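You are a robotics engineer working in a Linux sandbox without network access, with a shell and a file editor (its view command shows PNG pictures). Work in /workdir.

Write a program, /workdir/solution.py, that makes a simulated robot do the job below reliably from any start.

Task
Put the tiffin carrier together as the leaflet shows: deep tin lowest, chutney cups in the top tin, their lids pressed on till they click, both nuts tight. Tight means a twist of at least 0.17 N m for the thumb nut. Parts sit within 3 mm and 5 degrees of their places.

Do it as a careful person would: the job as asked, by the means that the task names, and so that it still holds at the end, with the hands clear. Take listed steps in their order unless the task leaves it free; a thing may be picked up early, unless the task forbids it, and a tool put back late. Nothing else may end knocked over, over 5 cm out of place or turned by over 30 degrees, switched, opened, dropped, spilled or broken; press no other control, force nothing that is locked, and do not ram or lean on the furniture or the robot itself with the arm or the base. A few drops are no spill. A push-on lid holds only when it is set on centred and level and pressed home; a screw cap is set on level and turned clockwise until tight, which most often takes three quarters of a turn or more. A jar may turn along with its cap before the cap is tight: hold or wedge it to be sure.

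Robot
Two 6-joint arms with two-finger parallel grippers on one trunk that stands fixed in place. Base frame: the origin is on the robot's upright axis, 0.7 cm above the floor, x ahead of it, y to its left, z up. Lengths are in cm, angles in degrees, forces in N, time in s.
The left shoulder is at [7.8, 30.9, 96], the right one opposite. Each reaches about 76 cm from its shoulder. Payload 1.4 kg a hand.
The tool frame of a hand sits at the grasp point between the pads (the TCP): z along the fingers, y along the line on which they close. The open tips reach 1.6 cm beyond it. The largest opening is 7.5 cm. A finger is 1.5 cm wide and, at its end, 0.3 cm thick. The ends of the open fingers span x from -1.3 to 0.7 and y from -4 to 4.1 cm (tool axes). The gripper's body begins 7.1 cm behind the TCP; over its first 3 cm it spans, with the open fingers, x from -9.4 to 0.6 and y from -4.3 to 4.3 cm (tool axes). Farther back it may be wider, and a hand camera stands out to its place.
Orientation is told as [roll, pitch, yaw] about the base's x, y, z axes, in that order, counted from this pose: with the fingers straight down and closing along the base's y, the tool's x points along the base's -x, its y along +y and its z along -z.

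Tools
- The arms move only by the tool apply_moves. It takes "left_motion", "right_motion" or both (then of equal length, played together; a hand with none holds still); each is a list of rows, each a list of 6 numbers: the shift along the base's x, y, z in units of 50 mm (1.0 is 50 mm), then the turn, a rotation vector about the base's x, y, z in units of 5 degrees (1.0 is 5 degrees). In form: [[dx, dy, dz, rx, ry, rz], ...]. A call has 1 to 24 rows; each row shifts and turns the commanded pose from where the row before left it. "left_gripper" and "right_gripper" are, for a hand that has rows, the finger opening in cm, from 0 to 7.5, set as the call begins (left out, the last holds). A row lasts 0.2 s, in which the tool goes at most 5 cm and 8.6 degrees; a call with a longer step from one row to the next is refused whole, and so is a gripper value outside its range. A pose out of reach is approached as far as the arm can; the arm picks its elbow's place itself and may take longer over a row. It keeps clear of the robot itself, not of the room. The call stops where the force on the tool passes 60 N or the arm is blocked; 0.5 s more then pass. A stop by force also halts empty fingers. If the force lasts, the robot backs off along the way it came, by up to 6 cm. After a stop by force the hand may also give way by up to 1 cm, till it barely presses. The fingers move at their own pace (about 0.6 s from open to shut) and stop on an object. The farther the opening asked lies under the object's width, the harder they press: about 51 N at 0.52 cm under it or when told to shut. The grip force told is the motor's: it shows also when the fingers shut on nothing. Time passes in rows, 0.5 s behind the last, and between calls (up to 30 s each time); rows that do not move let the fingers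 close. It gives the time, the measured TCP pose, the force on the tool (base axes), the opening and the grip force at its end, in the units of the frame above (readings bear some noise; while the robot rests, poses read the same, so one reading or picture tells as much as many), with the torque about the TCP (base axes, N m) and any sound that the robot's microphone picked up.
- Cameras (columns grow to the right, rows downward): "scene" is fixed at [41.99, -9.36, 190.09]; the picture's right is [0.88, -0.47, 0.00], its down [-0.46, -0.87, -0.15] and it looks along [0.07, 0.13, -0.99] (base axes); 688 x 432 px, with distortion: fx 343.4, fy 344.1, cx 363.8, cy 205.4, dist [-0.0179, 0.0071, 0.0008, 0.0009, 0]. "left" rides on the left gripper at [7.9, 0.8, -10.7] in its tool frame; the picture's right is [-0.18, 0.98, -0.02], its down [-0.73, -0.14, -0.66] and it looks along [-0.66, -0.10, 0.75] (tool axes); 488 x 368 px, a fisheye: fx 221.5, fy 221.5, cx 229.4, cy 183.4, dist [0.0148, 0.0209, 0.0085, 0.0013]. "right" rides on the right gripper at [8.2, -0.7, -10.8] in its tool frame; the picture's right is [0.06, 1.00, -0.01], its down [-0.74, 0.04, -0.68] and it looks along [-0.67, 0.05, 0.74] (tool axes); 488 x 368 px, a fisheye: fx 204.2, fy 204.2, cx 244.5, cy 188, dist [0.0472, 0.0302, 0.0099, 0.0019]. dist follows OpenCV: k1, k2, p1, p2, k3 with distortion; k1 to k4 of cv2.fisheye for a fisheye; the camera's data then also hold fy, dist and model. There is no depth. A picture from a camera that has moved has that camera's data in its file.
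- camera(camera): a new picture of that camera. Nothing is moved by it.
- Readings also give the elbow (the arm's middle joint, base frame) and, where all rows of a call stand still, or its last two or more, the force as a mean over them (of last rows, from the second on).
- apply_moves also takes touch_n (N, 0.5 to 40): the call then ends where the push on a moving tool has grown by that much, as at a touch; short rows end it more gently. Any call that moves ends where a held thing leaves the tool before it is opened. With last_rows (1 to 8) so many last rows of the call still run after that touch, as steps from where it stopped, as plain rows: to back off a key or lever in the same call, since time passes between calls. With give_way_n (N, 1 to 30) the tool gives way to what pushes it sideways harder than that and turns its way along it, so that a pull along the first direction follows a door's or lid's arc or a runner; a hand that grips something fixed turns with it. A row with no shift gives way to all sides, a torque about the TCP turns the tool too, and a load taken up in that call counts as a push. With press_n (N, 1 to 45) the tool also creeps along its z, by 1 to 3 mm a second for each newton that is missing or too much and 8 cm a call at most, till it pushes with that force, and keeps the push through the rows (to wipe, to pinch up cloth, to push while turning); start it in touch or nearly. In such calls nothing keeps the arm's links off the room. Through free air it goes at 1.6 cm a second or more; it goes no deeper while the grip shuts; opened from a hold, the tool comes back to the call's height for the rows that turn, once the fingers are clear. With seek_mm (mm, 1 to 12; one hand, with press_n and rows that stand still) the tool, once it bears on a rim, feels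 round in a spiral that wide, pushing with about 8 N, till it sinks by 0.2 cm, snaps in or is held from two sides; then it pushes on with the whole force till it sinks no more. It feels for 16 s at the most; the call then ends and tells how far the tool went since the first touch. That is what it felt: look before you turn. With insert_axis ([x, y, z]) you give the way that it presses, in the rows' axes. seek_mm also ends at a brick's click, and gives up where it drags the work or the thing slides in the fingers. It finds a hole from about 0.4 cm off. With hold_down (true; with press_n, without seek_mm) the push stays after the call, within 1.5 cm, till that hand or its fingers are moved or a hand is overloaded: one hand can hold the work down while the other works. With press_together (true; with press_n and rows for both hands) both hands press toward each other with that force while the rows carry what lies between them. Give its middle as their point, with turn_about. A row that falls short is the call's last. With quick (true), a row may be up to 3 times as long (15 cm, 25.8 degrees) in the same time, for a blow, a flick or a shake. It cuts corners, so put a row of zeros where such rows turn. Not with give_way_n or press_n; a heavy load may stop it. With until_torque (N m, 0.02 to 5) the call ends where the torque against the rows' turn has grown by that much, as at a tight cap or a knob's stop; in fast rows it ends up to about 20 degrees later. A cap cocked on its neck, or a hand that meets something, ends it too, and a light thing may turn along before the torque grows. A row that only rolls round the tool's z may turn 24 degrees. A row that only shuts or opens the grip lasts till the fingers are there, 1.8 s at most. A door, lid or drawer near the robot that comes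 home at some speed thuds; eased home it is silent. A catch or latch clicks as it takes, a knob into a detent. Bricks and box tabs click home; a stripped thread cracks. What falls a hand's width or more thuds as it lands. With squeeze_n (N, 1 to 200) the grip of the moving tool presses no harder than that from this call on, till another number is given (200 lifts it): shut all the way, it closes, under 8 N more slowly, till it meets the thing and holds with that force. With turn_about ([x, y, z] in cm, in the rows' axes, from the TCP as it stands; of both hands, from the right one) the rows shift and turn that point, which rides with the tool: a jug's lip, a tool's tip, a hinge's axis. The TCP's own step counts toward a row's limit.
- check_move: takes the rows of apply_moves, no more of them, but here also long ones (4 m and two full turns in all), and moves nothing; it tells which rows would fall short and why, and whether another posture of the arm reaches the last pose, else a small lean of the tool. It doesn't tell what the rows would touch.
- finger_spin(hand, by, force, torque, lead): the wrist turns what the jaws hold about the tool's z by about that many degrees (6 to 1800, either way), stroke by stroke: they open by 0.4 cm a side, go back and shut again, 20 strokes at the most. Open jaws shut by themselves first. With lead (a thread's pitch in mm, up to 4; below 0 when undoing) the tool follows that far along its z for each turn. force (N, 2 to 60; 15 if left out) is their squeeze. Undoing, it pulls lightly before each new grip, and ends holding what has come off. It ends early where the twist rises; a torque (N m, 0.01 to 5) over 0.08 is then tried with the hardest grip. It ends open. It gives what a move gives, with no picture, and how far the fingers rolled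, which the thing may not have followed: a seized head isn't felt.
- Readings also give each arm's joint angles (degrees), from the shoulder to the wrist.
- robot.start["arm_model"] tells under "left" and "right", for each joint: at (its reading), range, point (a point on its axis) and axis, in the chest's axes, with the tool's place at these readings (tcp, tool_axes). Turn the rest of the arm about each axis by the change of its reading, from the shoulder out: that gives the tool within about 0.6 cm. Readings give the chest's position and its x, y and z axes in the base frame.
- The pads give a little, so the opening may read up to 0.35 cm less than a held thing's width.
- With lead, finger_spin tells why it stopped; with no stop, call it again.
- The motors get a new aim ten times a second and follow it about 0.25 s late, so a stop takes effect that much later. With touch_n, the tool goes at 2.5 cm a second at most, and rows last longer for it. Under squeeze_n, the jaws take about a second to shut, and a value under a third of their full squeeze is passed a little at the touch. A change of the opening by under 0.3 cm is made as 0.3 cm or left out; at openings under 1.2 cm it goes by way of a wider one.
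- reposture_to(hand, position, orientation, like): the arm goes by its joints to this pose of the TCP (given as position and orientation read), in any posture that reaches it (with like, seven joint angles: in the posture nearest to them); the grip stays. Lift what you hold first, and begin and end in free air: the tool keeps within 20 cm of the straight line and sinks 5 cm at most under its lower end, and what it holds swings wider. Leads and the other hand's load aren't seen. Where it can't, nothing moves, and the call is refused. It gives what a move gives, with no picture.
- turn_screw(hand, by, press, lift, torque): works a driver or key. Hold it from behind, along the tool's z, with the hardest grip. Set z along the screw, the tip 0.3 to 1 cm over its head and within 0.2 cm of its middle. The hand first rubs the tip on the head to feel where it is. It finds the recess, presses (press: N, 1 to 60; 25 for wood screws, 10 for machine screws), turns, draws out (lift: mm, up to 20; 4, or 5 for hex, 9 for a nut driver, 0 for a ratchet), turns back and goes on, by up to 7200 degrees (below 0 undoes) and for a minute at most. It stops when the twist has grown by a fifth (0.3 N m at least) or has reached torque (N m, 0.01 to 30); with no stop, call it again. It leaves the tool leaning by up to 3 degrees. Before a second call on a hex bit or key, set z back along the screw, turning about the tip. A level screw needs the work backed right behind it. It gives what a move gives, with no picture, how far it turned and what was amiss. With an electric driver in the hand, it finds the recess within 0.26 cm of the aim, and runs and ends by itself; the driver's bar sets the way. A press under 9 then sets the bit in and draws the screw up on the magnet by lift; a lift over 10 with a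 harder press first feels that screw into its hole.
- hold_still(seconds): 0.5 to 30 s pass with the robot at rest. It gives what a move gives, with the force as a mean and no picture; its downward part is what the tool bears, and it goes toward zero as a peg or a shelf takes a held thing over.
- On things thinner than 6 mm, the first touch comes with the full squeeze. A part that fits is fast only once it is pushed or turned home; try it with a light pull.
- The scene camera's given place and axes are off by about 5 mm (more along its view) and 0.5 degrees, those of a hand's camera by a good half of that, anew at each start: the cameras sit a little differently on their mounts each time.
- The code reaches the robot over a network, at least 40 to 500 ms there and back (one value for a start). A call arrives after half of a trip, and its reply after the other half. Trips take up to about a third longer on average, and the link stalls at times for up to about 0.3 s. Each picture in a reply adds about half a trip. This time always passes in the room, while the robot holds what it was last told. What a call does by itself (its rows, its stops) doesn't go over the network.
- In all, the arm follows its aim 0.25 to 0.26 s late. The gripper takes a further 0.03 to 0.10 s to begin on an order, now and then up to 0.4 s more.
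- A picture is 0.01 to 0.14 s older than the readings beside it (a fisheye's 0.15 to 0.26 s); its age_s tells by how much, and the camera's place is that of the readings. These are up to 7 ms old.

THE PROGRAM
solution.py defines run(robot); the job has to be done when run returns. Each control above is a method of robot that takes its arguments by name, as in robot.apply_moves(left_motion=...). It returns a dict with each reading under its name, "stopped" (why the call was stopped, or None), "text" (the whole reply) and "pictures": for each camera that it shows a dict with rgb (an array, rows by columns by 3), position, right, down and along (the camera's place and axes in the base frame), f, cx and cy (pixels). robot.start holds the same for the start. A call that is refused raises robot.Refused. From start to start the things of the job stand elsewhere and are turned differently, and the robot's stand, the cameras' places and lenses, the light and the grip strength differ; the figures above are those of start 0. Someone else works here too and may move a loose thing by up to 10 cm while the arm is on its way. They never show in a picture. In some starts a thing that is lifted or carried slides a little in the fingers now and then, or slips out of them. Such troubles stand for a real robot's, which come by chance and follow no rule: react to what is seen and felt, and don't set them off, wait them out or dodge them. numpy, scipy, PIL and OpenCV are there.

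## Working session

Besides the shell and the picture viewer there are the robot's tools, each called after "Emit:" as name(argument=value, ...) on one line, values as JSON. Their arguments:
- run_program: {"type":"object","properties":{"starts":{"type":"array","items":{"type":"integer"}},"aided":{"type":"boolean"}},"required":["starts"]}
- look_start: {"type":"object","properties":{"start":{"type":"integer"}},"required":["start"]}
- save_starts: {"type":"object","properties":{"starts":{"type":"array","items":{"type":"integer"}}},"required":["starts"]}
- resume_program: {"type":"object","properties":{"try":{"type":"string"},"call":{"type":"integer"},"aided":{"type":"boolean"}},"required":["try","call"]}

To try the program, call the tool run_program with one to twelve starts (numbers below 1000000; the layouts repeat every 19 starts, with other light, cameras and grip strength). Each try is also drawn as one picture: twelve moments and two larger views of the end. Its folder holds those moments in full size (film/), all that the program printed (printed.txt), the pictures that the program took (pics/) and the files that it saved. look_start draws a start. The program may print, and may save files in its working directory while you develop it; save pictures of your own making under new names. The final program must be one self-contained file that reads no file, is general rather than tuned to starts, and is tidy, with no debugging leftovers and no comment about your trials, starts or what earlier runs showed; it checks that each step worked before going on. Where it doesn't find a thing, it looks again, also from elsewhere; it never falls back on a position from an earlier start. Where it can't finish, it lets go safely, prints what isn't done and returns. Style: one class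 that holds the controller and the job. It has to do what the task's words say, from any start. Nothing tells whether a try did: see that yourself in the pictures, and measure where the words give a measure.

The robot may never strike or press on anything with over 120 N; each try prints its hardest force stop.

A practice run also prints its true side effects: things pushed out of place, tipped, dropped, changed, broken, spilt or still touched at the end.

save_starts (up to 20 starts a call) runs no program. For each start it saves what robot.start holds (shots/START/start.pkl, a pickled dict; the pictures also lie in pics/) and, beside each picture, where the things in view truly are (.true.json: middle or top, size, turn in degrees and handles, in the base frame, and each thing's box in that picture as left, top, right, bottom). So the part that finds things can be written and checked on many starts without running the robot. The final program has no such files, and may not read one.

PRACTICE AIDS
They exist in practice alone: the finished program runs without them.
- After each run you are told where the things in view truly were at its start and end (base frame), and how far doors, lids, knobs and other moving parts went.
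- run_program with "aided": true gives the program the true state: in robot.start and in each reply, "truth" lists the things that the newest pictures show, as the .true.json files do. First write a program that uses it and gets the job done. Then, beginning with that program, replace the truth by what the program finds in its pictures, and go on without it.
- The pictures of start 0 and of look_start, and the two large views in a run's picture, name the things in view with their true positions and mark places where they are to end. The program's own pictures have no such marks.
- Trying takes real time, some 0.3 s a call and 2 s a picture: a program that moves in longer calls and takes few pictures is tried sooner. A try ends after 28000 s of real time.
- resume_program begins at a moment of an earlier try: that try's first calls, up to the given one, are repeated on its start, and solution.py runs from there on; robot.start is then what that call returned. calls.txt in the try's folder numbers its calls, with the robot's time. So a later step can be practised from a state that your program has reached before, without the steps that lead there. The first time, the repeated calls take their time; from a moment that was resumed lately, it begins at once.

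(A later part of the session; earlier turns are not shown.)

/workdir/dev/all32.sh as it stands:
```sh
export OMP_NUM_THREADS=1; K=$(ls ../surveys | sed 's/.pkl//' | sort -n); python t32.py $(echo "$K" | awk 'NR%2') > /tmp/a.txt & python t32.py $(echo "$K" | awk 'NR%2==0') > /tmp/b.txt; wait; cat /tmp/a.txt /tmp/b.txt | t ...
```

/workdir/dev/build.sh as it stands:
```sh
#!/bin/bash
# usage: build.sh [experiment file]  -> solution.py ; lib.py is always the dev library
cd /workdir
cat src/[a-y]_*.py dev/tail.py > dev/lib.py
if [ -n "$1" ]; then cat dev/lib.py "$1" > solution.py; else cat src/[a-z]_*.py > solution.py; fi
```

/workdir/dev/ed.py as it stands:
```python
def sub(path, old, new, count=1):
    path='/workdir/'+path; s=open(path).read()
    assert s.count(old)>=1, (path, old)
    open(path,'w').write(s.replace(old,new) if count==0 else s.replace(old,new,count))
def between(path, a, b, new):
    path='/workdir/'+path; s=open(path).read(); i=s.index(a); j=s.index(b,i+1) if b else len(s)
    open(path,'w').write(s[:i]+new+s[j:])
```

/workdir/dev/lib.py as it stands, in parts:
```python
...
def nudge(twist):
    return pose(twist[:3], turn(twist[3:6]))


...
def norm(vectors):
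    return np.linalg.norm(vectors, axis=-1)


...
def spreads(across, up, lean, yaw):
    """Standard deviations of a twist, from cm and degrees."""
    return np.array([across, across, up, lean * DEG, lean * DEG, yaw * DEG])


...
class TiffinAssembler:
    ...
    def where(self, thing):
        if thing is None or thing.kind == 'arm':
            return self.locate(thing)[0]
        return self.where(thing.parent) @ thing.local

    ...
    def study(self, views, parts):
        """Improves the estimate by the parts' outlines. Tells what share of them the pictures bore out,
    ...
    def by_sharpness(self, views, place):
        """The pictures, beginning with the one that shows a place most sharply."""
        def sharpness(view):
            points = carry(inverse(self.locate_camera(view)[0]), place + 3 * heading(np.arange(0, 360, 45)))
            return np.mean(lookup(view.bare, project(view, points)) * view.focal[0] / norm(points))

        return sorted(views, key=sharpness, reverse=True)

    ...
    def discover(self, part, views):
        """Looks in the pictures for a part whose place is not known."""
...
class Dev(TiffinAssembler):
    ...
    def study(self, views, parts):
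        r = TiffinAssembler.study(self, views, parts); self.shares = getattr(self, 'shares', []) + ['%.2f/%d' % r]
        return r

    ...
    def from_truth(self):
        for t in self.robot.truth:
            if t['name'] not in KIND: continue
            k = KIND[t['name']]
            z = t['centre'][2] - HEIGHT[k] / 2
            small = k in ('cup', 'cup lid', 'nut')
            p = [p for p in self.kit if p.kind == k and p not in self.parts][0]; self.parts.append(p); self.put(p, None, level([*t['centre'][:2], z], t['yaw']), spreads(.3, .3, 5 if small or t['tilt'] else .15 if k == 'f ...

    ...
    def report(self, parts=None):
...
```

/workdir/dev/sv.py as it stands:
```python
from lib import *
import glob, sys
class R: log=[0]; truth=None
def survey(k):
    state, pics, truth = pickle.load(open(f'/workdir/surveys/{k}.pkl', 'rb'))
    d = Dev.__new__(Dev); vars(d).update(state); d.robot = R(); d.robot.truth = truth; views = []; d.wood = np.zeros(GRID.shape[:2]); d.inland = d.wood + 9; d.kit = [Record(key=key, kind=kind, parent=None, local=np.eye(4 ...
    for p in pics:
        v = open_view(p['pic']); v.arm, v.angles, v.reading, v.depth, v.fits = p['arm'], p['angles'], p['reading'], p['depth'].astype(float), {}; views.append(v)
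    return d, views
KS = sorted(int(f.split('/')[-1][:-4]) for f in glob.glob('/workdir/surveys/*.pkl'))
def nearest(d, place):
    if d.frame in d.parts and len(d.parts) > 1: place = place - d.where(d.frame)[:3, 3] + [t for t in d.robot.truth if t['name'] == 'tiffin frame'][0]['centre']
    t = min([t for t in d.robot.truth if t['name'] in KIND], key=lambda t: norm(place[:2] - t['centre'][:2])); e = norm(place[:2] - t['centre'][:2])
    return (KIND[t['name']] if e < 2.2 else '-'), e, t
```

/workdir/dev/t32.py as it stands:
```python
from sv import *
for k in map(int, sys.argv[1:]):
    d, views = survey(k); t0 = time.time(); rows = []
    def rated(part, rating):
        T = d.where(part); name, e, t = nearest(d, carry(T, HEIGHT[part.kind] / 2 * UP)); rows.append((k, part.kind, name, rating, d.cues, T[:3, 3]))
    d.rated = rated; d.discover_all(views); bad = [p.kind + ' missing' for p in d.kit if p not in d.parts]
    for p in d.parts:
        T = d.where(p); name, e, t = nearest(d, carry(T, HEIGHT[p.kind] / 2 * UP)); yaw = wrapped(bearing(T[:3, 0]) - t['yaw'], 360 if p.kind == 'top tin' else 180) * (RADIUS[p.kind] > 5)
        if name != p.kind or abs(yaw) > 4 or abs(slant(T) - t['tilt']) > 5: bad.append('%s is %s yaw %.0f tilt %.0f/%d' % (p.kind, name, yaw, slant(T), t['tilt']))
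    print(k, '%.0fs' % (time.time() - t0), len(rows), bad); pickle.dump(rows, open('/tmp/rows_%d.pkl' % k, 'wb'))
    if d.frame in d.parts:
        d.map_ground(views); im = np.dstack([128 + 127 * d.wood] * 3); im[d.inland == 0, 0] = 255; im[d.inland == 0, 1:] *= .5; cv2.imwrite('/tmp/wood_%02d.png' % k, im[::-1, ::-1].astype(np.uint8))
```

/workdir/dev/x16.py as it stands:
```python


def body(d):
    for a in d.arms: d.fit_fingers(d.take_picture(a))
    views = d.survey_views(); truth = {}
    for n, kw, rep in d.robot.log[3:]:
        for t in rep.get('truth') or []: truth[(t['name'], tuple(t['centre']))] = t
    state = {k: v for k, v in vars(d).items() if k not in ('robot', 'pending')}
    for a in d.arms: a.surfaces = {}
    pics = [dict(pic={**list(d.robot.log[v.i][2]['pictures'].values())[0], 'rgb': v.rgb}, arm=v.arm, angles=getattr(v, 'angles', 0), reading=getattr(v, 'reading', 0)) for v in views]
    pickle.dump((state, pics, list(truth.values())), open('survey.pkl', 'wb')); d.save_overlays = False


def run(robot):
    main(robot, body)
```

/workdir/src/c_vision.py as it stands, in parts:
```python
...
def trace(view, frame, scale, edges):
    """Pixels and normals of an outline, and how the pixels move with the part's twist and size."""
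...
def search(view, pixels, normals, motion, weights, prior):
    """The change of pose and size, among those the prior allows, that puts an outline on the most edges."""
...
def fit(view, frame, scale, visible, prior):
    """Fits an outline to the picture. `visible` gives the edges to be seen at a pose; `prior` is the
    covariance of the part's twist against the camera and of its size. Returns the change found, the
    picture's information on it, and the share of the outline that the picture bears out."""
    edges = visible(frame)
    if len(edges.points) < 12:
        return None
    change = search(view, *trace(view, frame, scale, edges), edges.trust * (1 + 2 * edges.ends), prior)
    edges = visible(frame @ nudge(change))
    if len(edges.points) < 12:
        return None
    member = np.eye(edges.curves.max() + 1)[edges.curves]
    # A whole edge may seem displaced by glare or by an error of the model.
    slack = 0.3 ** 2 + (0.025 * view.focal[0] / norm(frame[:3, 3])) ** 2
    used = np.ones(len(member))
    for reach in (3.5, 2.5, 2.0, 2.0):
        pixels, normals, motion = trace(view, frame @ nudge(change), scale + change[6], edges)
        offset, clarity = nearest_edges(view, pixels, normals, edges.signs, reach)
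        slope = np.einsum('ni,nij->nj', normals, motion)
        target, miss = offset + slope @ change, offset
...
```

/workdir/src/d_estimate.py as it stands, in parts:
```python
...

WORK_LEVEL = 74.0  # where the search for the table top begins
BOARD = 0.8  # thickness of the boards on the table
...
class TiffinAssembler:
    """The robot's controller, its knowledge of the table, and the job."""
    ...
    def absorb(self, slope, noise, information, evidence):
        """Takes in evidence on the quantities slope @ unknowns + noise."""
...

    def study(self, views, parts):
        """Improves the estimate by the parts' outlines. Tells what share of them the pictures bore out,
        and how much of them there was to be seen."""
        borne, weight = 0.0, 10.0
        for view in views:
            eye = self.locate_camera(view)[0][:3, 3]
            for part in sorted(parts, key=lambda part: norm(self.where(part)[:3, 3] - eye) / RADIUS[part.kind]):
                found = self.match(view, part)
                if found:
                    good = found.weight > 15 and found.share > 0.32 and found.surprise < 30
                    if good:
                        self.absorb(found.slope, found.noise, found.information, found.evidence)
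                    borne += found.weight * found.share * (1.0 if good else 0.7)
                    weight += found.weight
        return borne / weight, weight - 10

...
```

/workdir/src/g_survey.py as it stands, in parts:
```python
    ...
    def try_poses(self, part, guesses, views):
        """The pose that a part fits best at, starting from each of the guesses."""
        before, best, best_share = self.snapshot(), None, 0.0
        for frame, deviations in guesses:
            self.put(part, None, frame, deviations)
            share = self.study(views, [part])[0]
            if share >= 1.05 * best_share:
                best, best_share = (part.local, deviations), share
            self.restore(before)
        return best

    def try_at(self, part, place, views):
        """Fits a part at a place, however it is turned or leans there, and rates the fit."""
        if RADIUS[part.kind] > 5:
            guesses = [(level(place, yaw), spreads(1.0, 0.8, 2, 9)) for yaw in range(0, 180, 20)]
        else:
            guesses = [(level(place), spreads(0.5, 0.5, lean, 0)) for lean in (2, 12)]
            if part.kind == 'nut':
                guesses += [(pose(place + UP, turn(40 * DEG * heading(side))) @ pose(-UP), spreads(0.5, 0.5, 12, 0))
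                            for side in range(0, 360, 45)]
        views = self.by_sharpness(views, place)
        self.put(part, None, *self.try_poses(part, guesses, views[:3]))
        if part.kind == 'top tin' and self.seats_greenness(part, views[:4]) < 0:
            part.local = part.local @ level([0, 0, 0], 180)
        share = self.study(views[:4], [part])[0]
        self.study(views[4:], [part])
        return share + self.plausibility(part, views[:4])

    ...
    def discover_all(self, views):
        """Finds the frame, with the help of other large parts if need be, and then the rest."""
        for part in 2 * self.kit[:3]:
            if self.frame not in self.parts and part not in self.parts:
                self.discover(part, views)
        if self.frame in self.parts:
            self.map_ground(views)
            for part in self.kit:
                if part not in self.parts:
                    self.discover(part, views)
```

View /tmp/m.png

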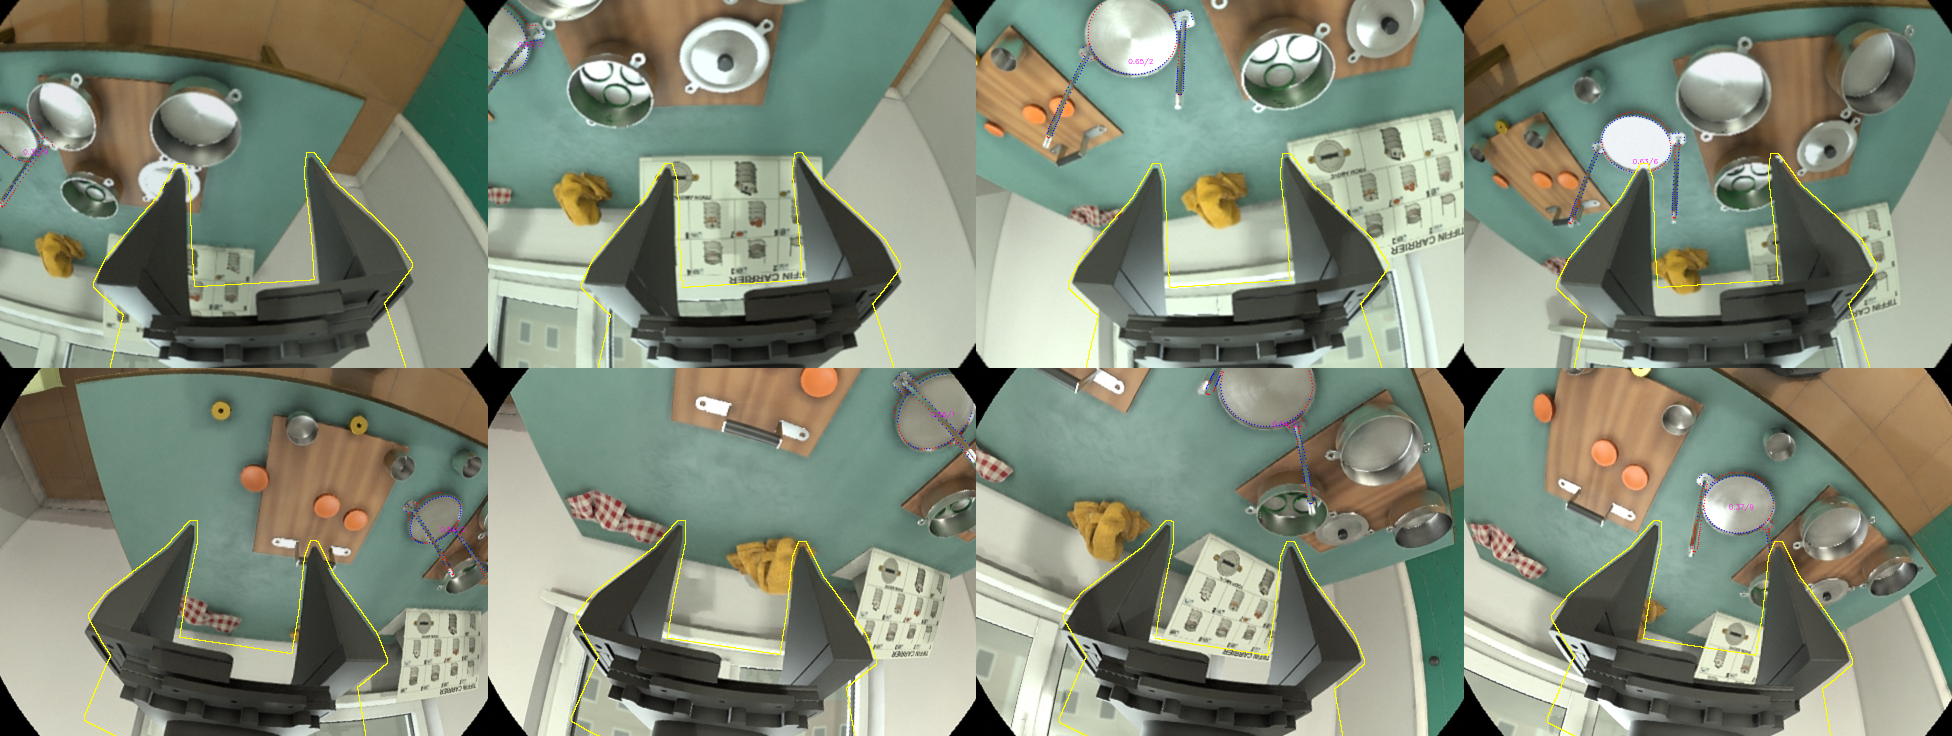

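```bash
cd /workdir/dev; cat > e.py <<'E'
from ed import *
between('src/c_vision.py', "    edges = visible(frame)\n", "    member = ", '''    change, moved = np.zeros(7), math.inf
    for searches in range(3):
        edges = visible(frame @ nudge(change))
        if len(edges.points) < 12:
            return None
        if moved > 6 and searches < 2:
            pixels, normals, motion = trace(view, frame @ nudge(change), scale + change[6], edges)
            better = search(view, pixels - motion @ change, normals, motion, edges.trust * (1 + 2 * edges.ends), prior)
            change, moved = better, norm(motion @ (better - change)).mean()
        else:
            break
''')
sub('src/g_survey.py', "spreads(1.0, 0.8, 2, 9))", "spreads(1.0, 0.8, 0.15 if part is self.frame else 2, 9))")
E
python e.py; ./build.sh dev/x16.py; bash all32.sh; cat > t37.py <<'E'
from sv import *
M=[]
for k in KS:
  d, views = survey(k); d.from_truth(); d.study(views,d.parts); d.study(views,d.parts)
  for a in d.arms: M.append(np.r_[d.mean[a.joint_error], d.mean[a.foot_error]*[1,1,1,57,57,57], d.mean[a.mount_error]*[1,1,1,57,57,57], d.mean[d.scene_error]*[1,1,1,57,57,57], d.scale,0,0,0,0,0])
M=np.array(M); print(np.hstack([M[::2].mean(0).reshape(-1,6), M[1::2].mean(0).reshape(-1,6), M.std(0).reshape(-1,6)]))
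E
python t37.py
```

```text
1 29s 25 ['top tin is top tin yaw 121 tilt 1/0'];3 25s 18 [];6 27s 23 ['shallow tin missing'];11 22s 37 ['cup missing', 'cup missing'];19 21s 36 [];21 56s 70 ['top tin missing', 'tiffin lid missing', 'deep tin missing', 'cup missing', 'cup missing', 'cup missing', 'shallow tin is top tin yaw 4 tilt 1/0', 'nut is nut yaw 0 tilt 18/0', 'nut is nut yaw -0 tilt 1/9'];23 28s 31 ['cup lid is cup lid yaw -0 tilt 6/0'];25 25s 24 [];27 26s 32 [];2 40s 54 ['top tin missing', 'shallow tin missing', 'handle missing', 'cup missing', 'nut is nut yaw -0 tilt 2/9'];5 29s 26 [];9 18s 15 [];12 22s 18 ['cup lid is cup lid yaw 0 tilt 4/14'];20 24s 25 ['nut is nut yaw 0 tilt 8/0'];22 23s 26 [];24 21s 17 ['nut is nut yaw -0 tilt 6/0'];26 24s 37 [];
frame true ['11:0.57', '21:0.58', '2:0.58'] med 0.68 [-2.5 32.1 33.6 27.6  0. ] [-0.9 36.3 36.4 32.4  0. ] false 46 ['1:0.36 -', '9:0.27 -', '1:0.26 -']
top tin true ['2:0.26', '2:0.32', '21:0.36'] med 0.57 [-0.6 31.1 34.2 29.4 -8.6] [ 0.  34.4 37.  32.8 18.4] false 28 ['1:0.28 shallow tin', '11:0.20 shallow tin', '23:0.19 shallow tin']
tiffin lid true ['25:0.47', '6:0.54', '9:0.61'] med 0.70 [-0.5 32.3 32.6 29.8  0. ] [ 0.  36.1 35.2 33.2  0. ] false 15 ['25:0.30 shallow tin', '21:0.25 -', '25:0.17 deep tin']
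deep tin true ['21:0.35', '23:0.50', '22:0.52'] med 0.59 [-0.6 33.7 32.  30.6  0. ] [-0.  36.6 34.5 33.2  0. ] false 7 ['21:0.24 frame', '21:0.17 top tin', '21:0.06 -']
shallow tin true ['2:0.17', '6:0.31', '21:0.32'] med 0.56 [-0.7 33.5 32.2 30.5  0. ] [ 0.8 35.9 34.4 33.1  0. ] false 21 ['21:0.39 top tin', '2:0.36 top tin', '2:0.15 top tin']
handle true ['2:0.11', '21:0.45', '11:0.61'] med 0.73 [-0.7 33.8 33.3 25.7  0. ] [ 1.3 40.9 35.5 31.6  0. ] false 14 ['21:0.19 -', '21:0.17 -', '2:0.16 -']
cup lid true ['11:0.50', '2:0.51', '21:0.55'] med 0.79 [-0.6 40.  29.5 14.2 -3.9] [ 0.3 54.9 34.5 26.2 15.5] false 2 ['2:-0.17 nut', '2:-0.33 nut']
cup true ['2:0.03', '2:0.07', '26:0.11'] med 0.49 [-0.7 32.8 31.8 29.3  1.9] [ 0.9 37.5 34.6 33.4  8.7] false 114 ['5:0.39 handle', '22:0.39 -', '27:0.34 handle']
nut true ['23:0.47', '23:0.47', '11:0.52'] med 0.65 [-0.7 36.1 34.  15.4 -5.9] [ 0.1 47.  38.5 29.8  7.5] false 7 ['23:0.35 -', '23:0.23 -', '23:0.11 -']
[[-0.01  0.16 -0.1   0.06 -0.2  -0.5  -0.01  0.03 -0.04 -0.85 -0.13  0.41  0.01  0.12  0.09  2.3   0.53  1.4 ]
 [-0.08  0.14 -0.04 -0.01 -0.16 -0.59  0.14  0.12 -0.07 -0.   -0.1  -0.24  0.27  0.04  0.19  0.07  0.41  0.32]
 [ 0.03  0.15  0.12  0.04 -0.06  0.08 -0.02 -0.05  0.11 -0.01  0.09  0.03  0.16  0.18  0.1   0.19  0.19  0.05]
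 [ 0.    0.38 -0.26  0.73 -0.19  0.    0.    0.29 -0.06  0.32 -0.08  0.    0.    0.16  0.38  0.49  0.33  0.  ]
 [ 0.03 -0.12 -0.12  0.08 -0.78  0.31 -0.37  0.15  0.04 -0.09 -0.42 -0.26  0.73  0.29  0.28  0.19  0.3   0.46]
 [-0.04  0.02  0.02  0.11  0.09  0.01 -0.06 -0.01 -0.08  0.09 -0.    0.12  0.17  0.19  0.29  0.19  0.19  0.17]
 [-0.03 -0.19 -0.17 -0.12  0.02  0.04 -0.03 -0.19 -0.17 -0.12  0.02  0.04  0.3   0.41  0.62  0.3   0.26  0.27]
 [ 1.    0.    0.    0.    0.    0.    1.    0.    0.    0.    0.    0.    0.03  0.    0.    0.    0.    0.  ]]
```

```bash
cd /workdir/dev; cat > t38.py <<'E'
from sv import *
for k in (21, 2, 11):
  d, views = survey(k); d.rated=lambda p,r: 0; log=[]
  om=d.match
  def match(v,p):
    f=om(v,p); log.append(([i for i,w in enumerate(views) if w is v][0], f and '%.2f w%d s%.0f'%(f.share,f.weight,f.surprise), f and f.change*[1,1,1,57,57,57,100], d.where(p)[:3,3])); return f
  d.match=match
  d.discover(d.frame, views)
  for l in log[-9:-3]: print(*l)
  d.report()
E
python t38.py
```

```text
7 0.51 w277 s2 [-1.81  1.52 -0.83  0.99  2.66  3.69 -1.07] [49.48 -4.48 74.25]
3 0.73 w368 s11 [ 0.5   3.47  0.84  3.53  0.33 -4.93  1.73] [49.2  -4.35 73.98]
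6 0.44 w191 s7 [ 0.56 -0.44  0.29  0.87 -0.12  1.12 -0.57] [49.22 -4.19 74.26]
8 0.56 w238 s14 [-0.79  0.    0.07 -0.25  0.71 -0.27 -0.94] [49.65 -4.14 74.33]
2 0.08 w64 s10 [-0.02 -0.92  0.5  -0.5   0.13  0.13  0.11] [49.4  -4.04 74.38]
0 0.51 w270 s4 [ 0.38 -0.37  0.99 -0.41 -0.03  0.25  1.24] [49.4  -4.04 74.38]
[0] frame       true [48.5, -3.9, 82.1] -106.0 0 err [ 0.87 -0.01  0.21] yaw 4.0 tilt 0.0
7 0.62 w308 s4 [-2.69  0.43 -0.91  1.36  0.71  0.77 -1.49] [48.53 -2.79 74.09]
6 0.39 w215 s8 [-0.11 -0.26 -0.22 -0.71 -0.05 -1.43  1.18] [48.49 -3.88 73.61]
0 0.82 w274 s13 [-0.03 -0.72  0.82 -0.67  0.78 -0.72  2.28] [48.23 -4.   73.45]
5 0.46 w237 s25 [ 0.47  0.9  -1.03  1.44  0.09  0.02  0.71] [48.43 -3.12 73.07]
1 0.82 w142 s9 [-2.05  1.5   2.45  2.61  3.1  -0.18 -0.15] [48.64 -3.21 72.25]
2 0.80 w87 s3 [-0.2  -0.55 -0.22  0.03 -0.28 -0.74  0.18] [48.85 -3.17 72.87]
[0] frame       true [48.5, -3.9, 82.1] -106.0 0 err [ 0.5   0.81 -1.01] yaw 1.2 tilt 0.3
7 0.65 w307 s4 [-2.09  1.04 -1.61  0.51  1.1  -0.98 -2.77] [55.81 -2.87 74.39]
3 0.60 w299 s3 [ 1.67  1.25  0.1   1.74 -0.31 -0.18  1.05] [55.15 -3.34 73.55]
6 0.40 w266 s9 [ 0.29  0.19  0.3   0.92 -0.03  0.09 -0.75] [55.46 -3.   73.66]
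8 0.65 w267 s5 [ 0.48  0.11 -0.34  0.21 -0.08 -0.02  1.41] [55.62 -2.84 73.71]
2 0.66 w272 s6 [ 0.63 -0.52 -0.56 -0.6  -0.57  0.89  1.08] [55.7  -2.91 73.53]
0 0.31 w272 s18 [ 2.96  4.72 -0.33  1.41 -0.87  0.31  0.07] [55.48 -2.77 73.31]
[0] frame       true [55.4, -2.3, 81.6] -117.0 0 err [ 0.36 -0.33 -0.68] yaw -1.2 tilt 0.2
```

```bash
cd /workdir/dev; cat > e.py <<'E'
from ed import *
sub('src/d_estimate.py', '''    def study(self, views, parts):
        """Improves the estimate by the parts' outlines. Tells what share of them the pictures bore out,
        and how much of them there was to be seen."""''', '''    def study(self, views, parts, distrust=0):
        """Improves the estimate by the parts' outlines. Tells what share of them the pictures bore out,
        and how much of them there was to be seen."""''')
sub('src/d_estimate.py', "self.absorb(found.slope, found.noise, found.information, found.evidence)\n                    borne", "self.absorb(found.slope, found.noise + distrust, found.information, found.evidence)\n                    borne")
sub('src/d_estimate.py', "WORK_LEVEL =", "# Until it is known what a picture shows, no single fit is trusted more than this.\nROUGH = np.diag(np.r_[spreads(0.2, 0.3, 2.5, 2), 0.02] ** 2)\n\nWORK_LEVEL =")
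sub('src/g_survey.py', "[part])[0]", "[part], ROUGH)[0]", 0)
sub('src/g_survey.py', "self.study(views[4:], [part])", "self.study(views[4:], [part], ROUGH)")
sub('src/g_survey.py', """                if part not in self.parts:
                    self.discover(part, views)
""", """                if part not in self.parts:
                    self.discover(part, views)
            self.final = self.study(views, self.parts)[0]
""")
sub('dev/tail.py', "def study(self, views, parts):\n        r = TiffinAssembler.study(self, views, parts)", "def study(self, views, parts, *a):\n        r = TiffinAssembler.study(self, views, parts, *a)")
sub('dev/t32.py', "len(rows), bad)", "len(rows), '%.2f' % d.final, *bad)")
E
python e.py; ./build.sh dev/x16.py; bash all32.sh
```

```text
1 32s 25 0.66 top tin is top tin yaw 121 tilt 1/0;3 25s 18 0.69;6 27s 23 0.59 shallow tin missing;11 24s 37 0.62;19 24s 38 0.66;21 21s 36 0.63 nut is nut yaw 0 tilt 14/0 nut is nut yaw -0 tilt 2/9;23 32s 38 0.61;25 25s 24 0.65;27 25s 32 0.67;2 26s 19 0.63 cup is cup yaw 0 tilt 5/0 nut is nut yaw 0 tilt 11/0 nut is nut yaw -0 tilt 3/9;5 27s 26 0.65;9 19s 15 0.65 nut is nut yaw 0 tilt 8/0;12 23s 18 0.68 cup lid is cup lid yaw 0 tilt 4/14;20 24s 25 0.65 nut is nut yaw 0 tilt 6/0;22 23s 18 0.60;24 22s 17 0.70 nut is nut yaw -0 tilt 10/0;26 24s 37 0.64;
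frame true ['26:0.62', '21:0.62', '3:0.65'] med 0.69 [-2.2 32.2 33.6 27.5  0. ] [-1.1 36.6 36.3 32.4  0. ] false 46 ['1:0.34 -', '9:0.29 -', '20:0.28 -']
top tin true ['1:0.50', '9:0.54', '11:0.54'] med 0.59 [-0.6 31.1 34.2 29.4 -1.8] [-0.3 34.4 37.  32.8 17.9] false 12 ['19:0.34 shallow tin', '21:0.31 shallow tin', '19:0.29 deep tin']
tiffin lid true ['25:0.47', '23:0.54', '6:0.56'] med 0.71 [-0.6 32.3 32.6 29.7  0. ] [ 0.1 36.2 35.1 33.2  0. ] false 8 ['25:0.20 deep tin', '25:0.14 shallow tin', '25:0.09 -']
deep tin true ['23:0.49', '22:0.52', '6:0.54'] med 0.60 [-0.6 33.7 32.  30.6  0. ] [-0.  36.6 34.2 33.2  0. ] false 7 ['23:0.30 shallow tin', '23:0.11 -', '23:0.08 -']
shallow tin true ['6:0.34', '11:0.52', '25:0.55'] med 0.58 [-0.7 33.6 32.2 30.5  0. ] [-0.2 35.9 34.3 33.1  0. ] false 7 ['6:0.08 -', '6:0.06 cup', '6:0.05 -']
handle true ['23:0.68', '5:0.69', '20:0.70'] med 0.79 [-0.7 33.8 33.3 25.7  0. ] [ 0.  41.  35.5 31.6  0. ] false 0 []
cup lid true ['25:0.64', '12:0.69', '20:0.69'] med 0.80 [-0.7 40.  29.5 14.2 -3.8] [-0.1 54.9 34.5 26.2 15.5] false 0 []
cup true ['27:0.39', '11:0.40', '11:0.40'] med 0.51 [-0.6 33.7 31.8 29.3  1.9] [-0.1 37.5 34.4 33.3  7.3] false 100 ['19:0.38 handle', '5:0.30 handle', '19:0.27 handle']
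nut true ['23:0.47', '23:0.48', '23:0.50'] med 0.66 [-0.6 36.1 34.  15.4 -5.9] [-0.1 47.  38.5 29.8  7.5] false 13 ['23:0.38 -', '23:0.36 -', '23:0.21 -']
```

```bash
cd /workdir/dev; cat > t39.py <<'E'
from sv import *
rows=[]
for k,key in ((1,1),(6,4),(27,9),(27,10),(11,10),(19,9)):
  d, views = survey(k); d.from_truth(); d.study(views,d.parts); p=d.kit[key]; row=[]
  for v in views: v.bare=v.lit&np.isinf(v.depth); v.fits={}
  for v in d.by_sharpness(views,d.where(p)[:3,3])[:4]:
    f=d.match(v,p); c=f.pixels.mean(0) if f else np.array([99,99.]); r=(np.abs(f.pixels-c).max() if f else 20)*1.4; s=120/r
    M=np.array([[s,0,120-s*c[0]],[0,s,120-s*c[1]]]); im=cv2.warpAffine(v.rgb,M,(240,240),flags=cv2.INTER_CUBIC); o=im.copy()
    if f:
      for q,a in zip(f.pixels,f.agreement): cv2.circle(o,tuple(np.round(M@[*q,1]).astype(int).tolist()),1,(0,0,255) if a>.4 else (255,0,0),-1)
      cv2.putText(o,'%d %.2f'%([i for i,w in enumerate(views) if w is v][0],f.share),(3,15),0,.5,(255,0,255),2)
    row+=[im,o]
  rows.append(np.hstack(row))
cv2.imwrite('/tmp/m.png',cv2.resize(np.vstack(rows)[...,::-1],None,fx=.8,fy=.8,interpolation=cv2.INTER_AREA))
E
python t39.py
```

```text
(no output)
```

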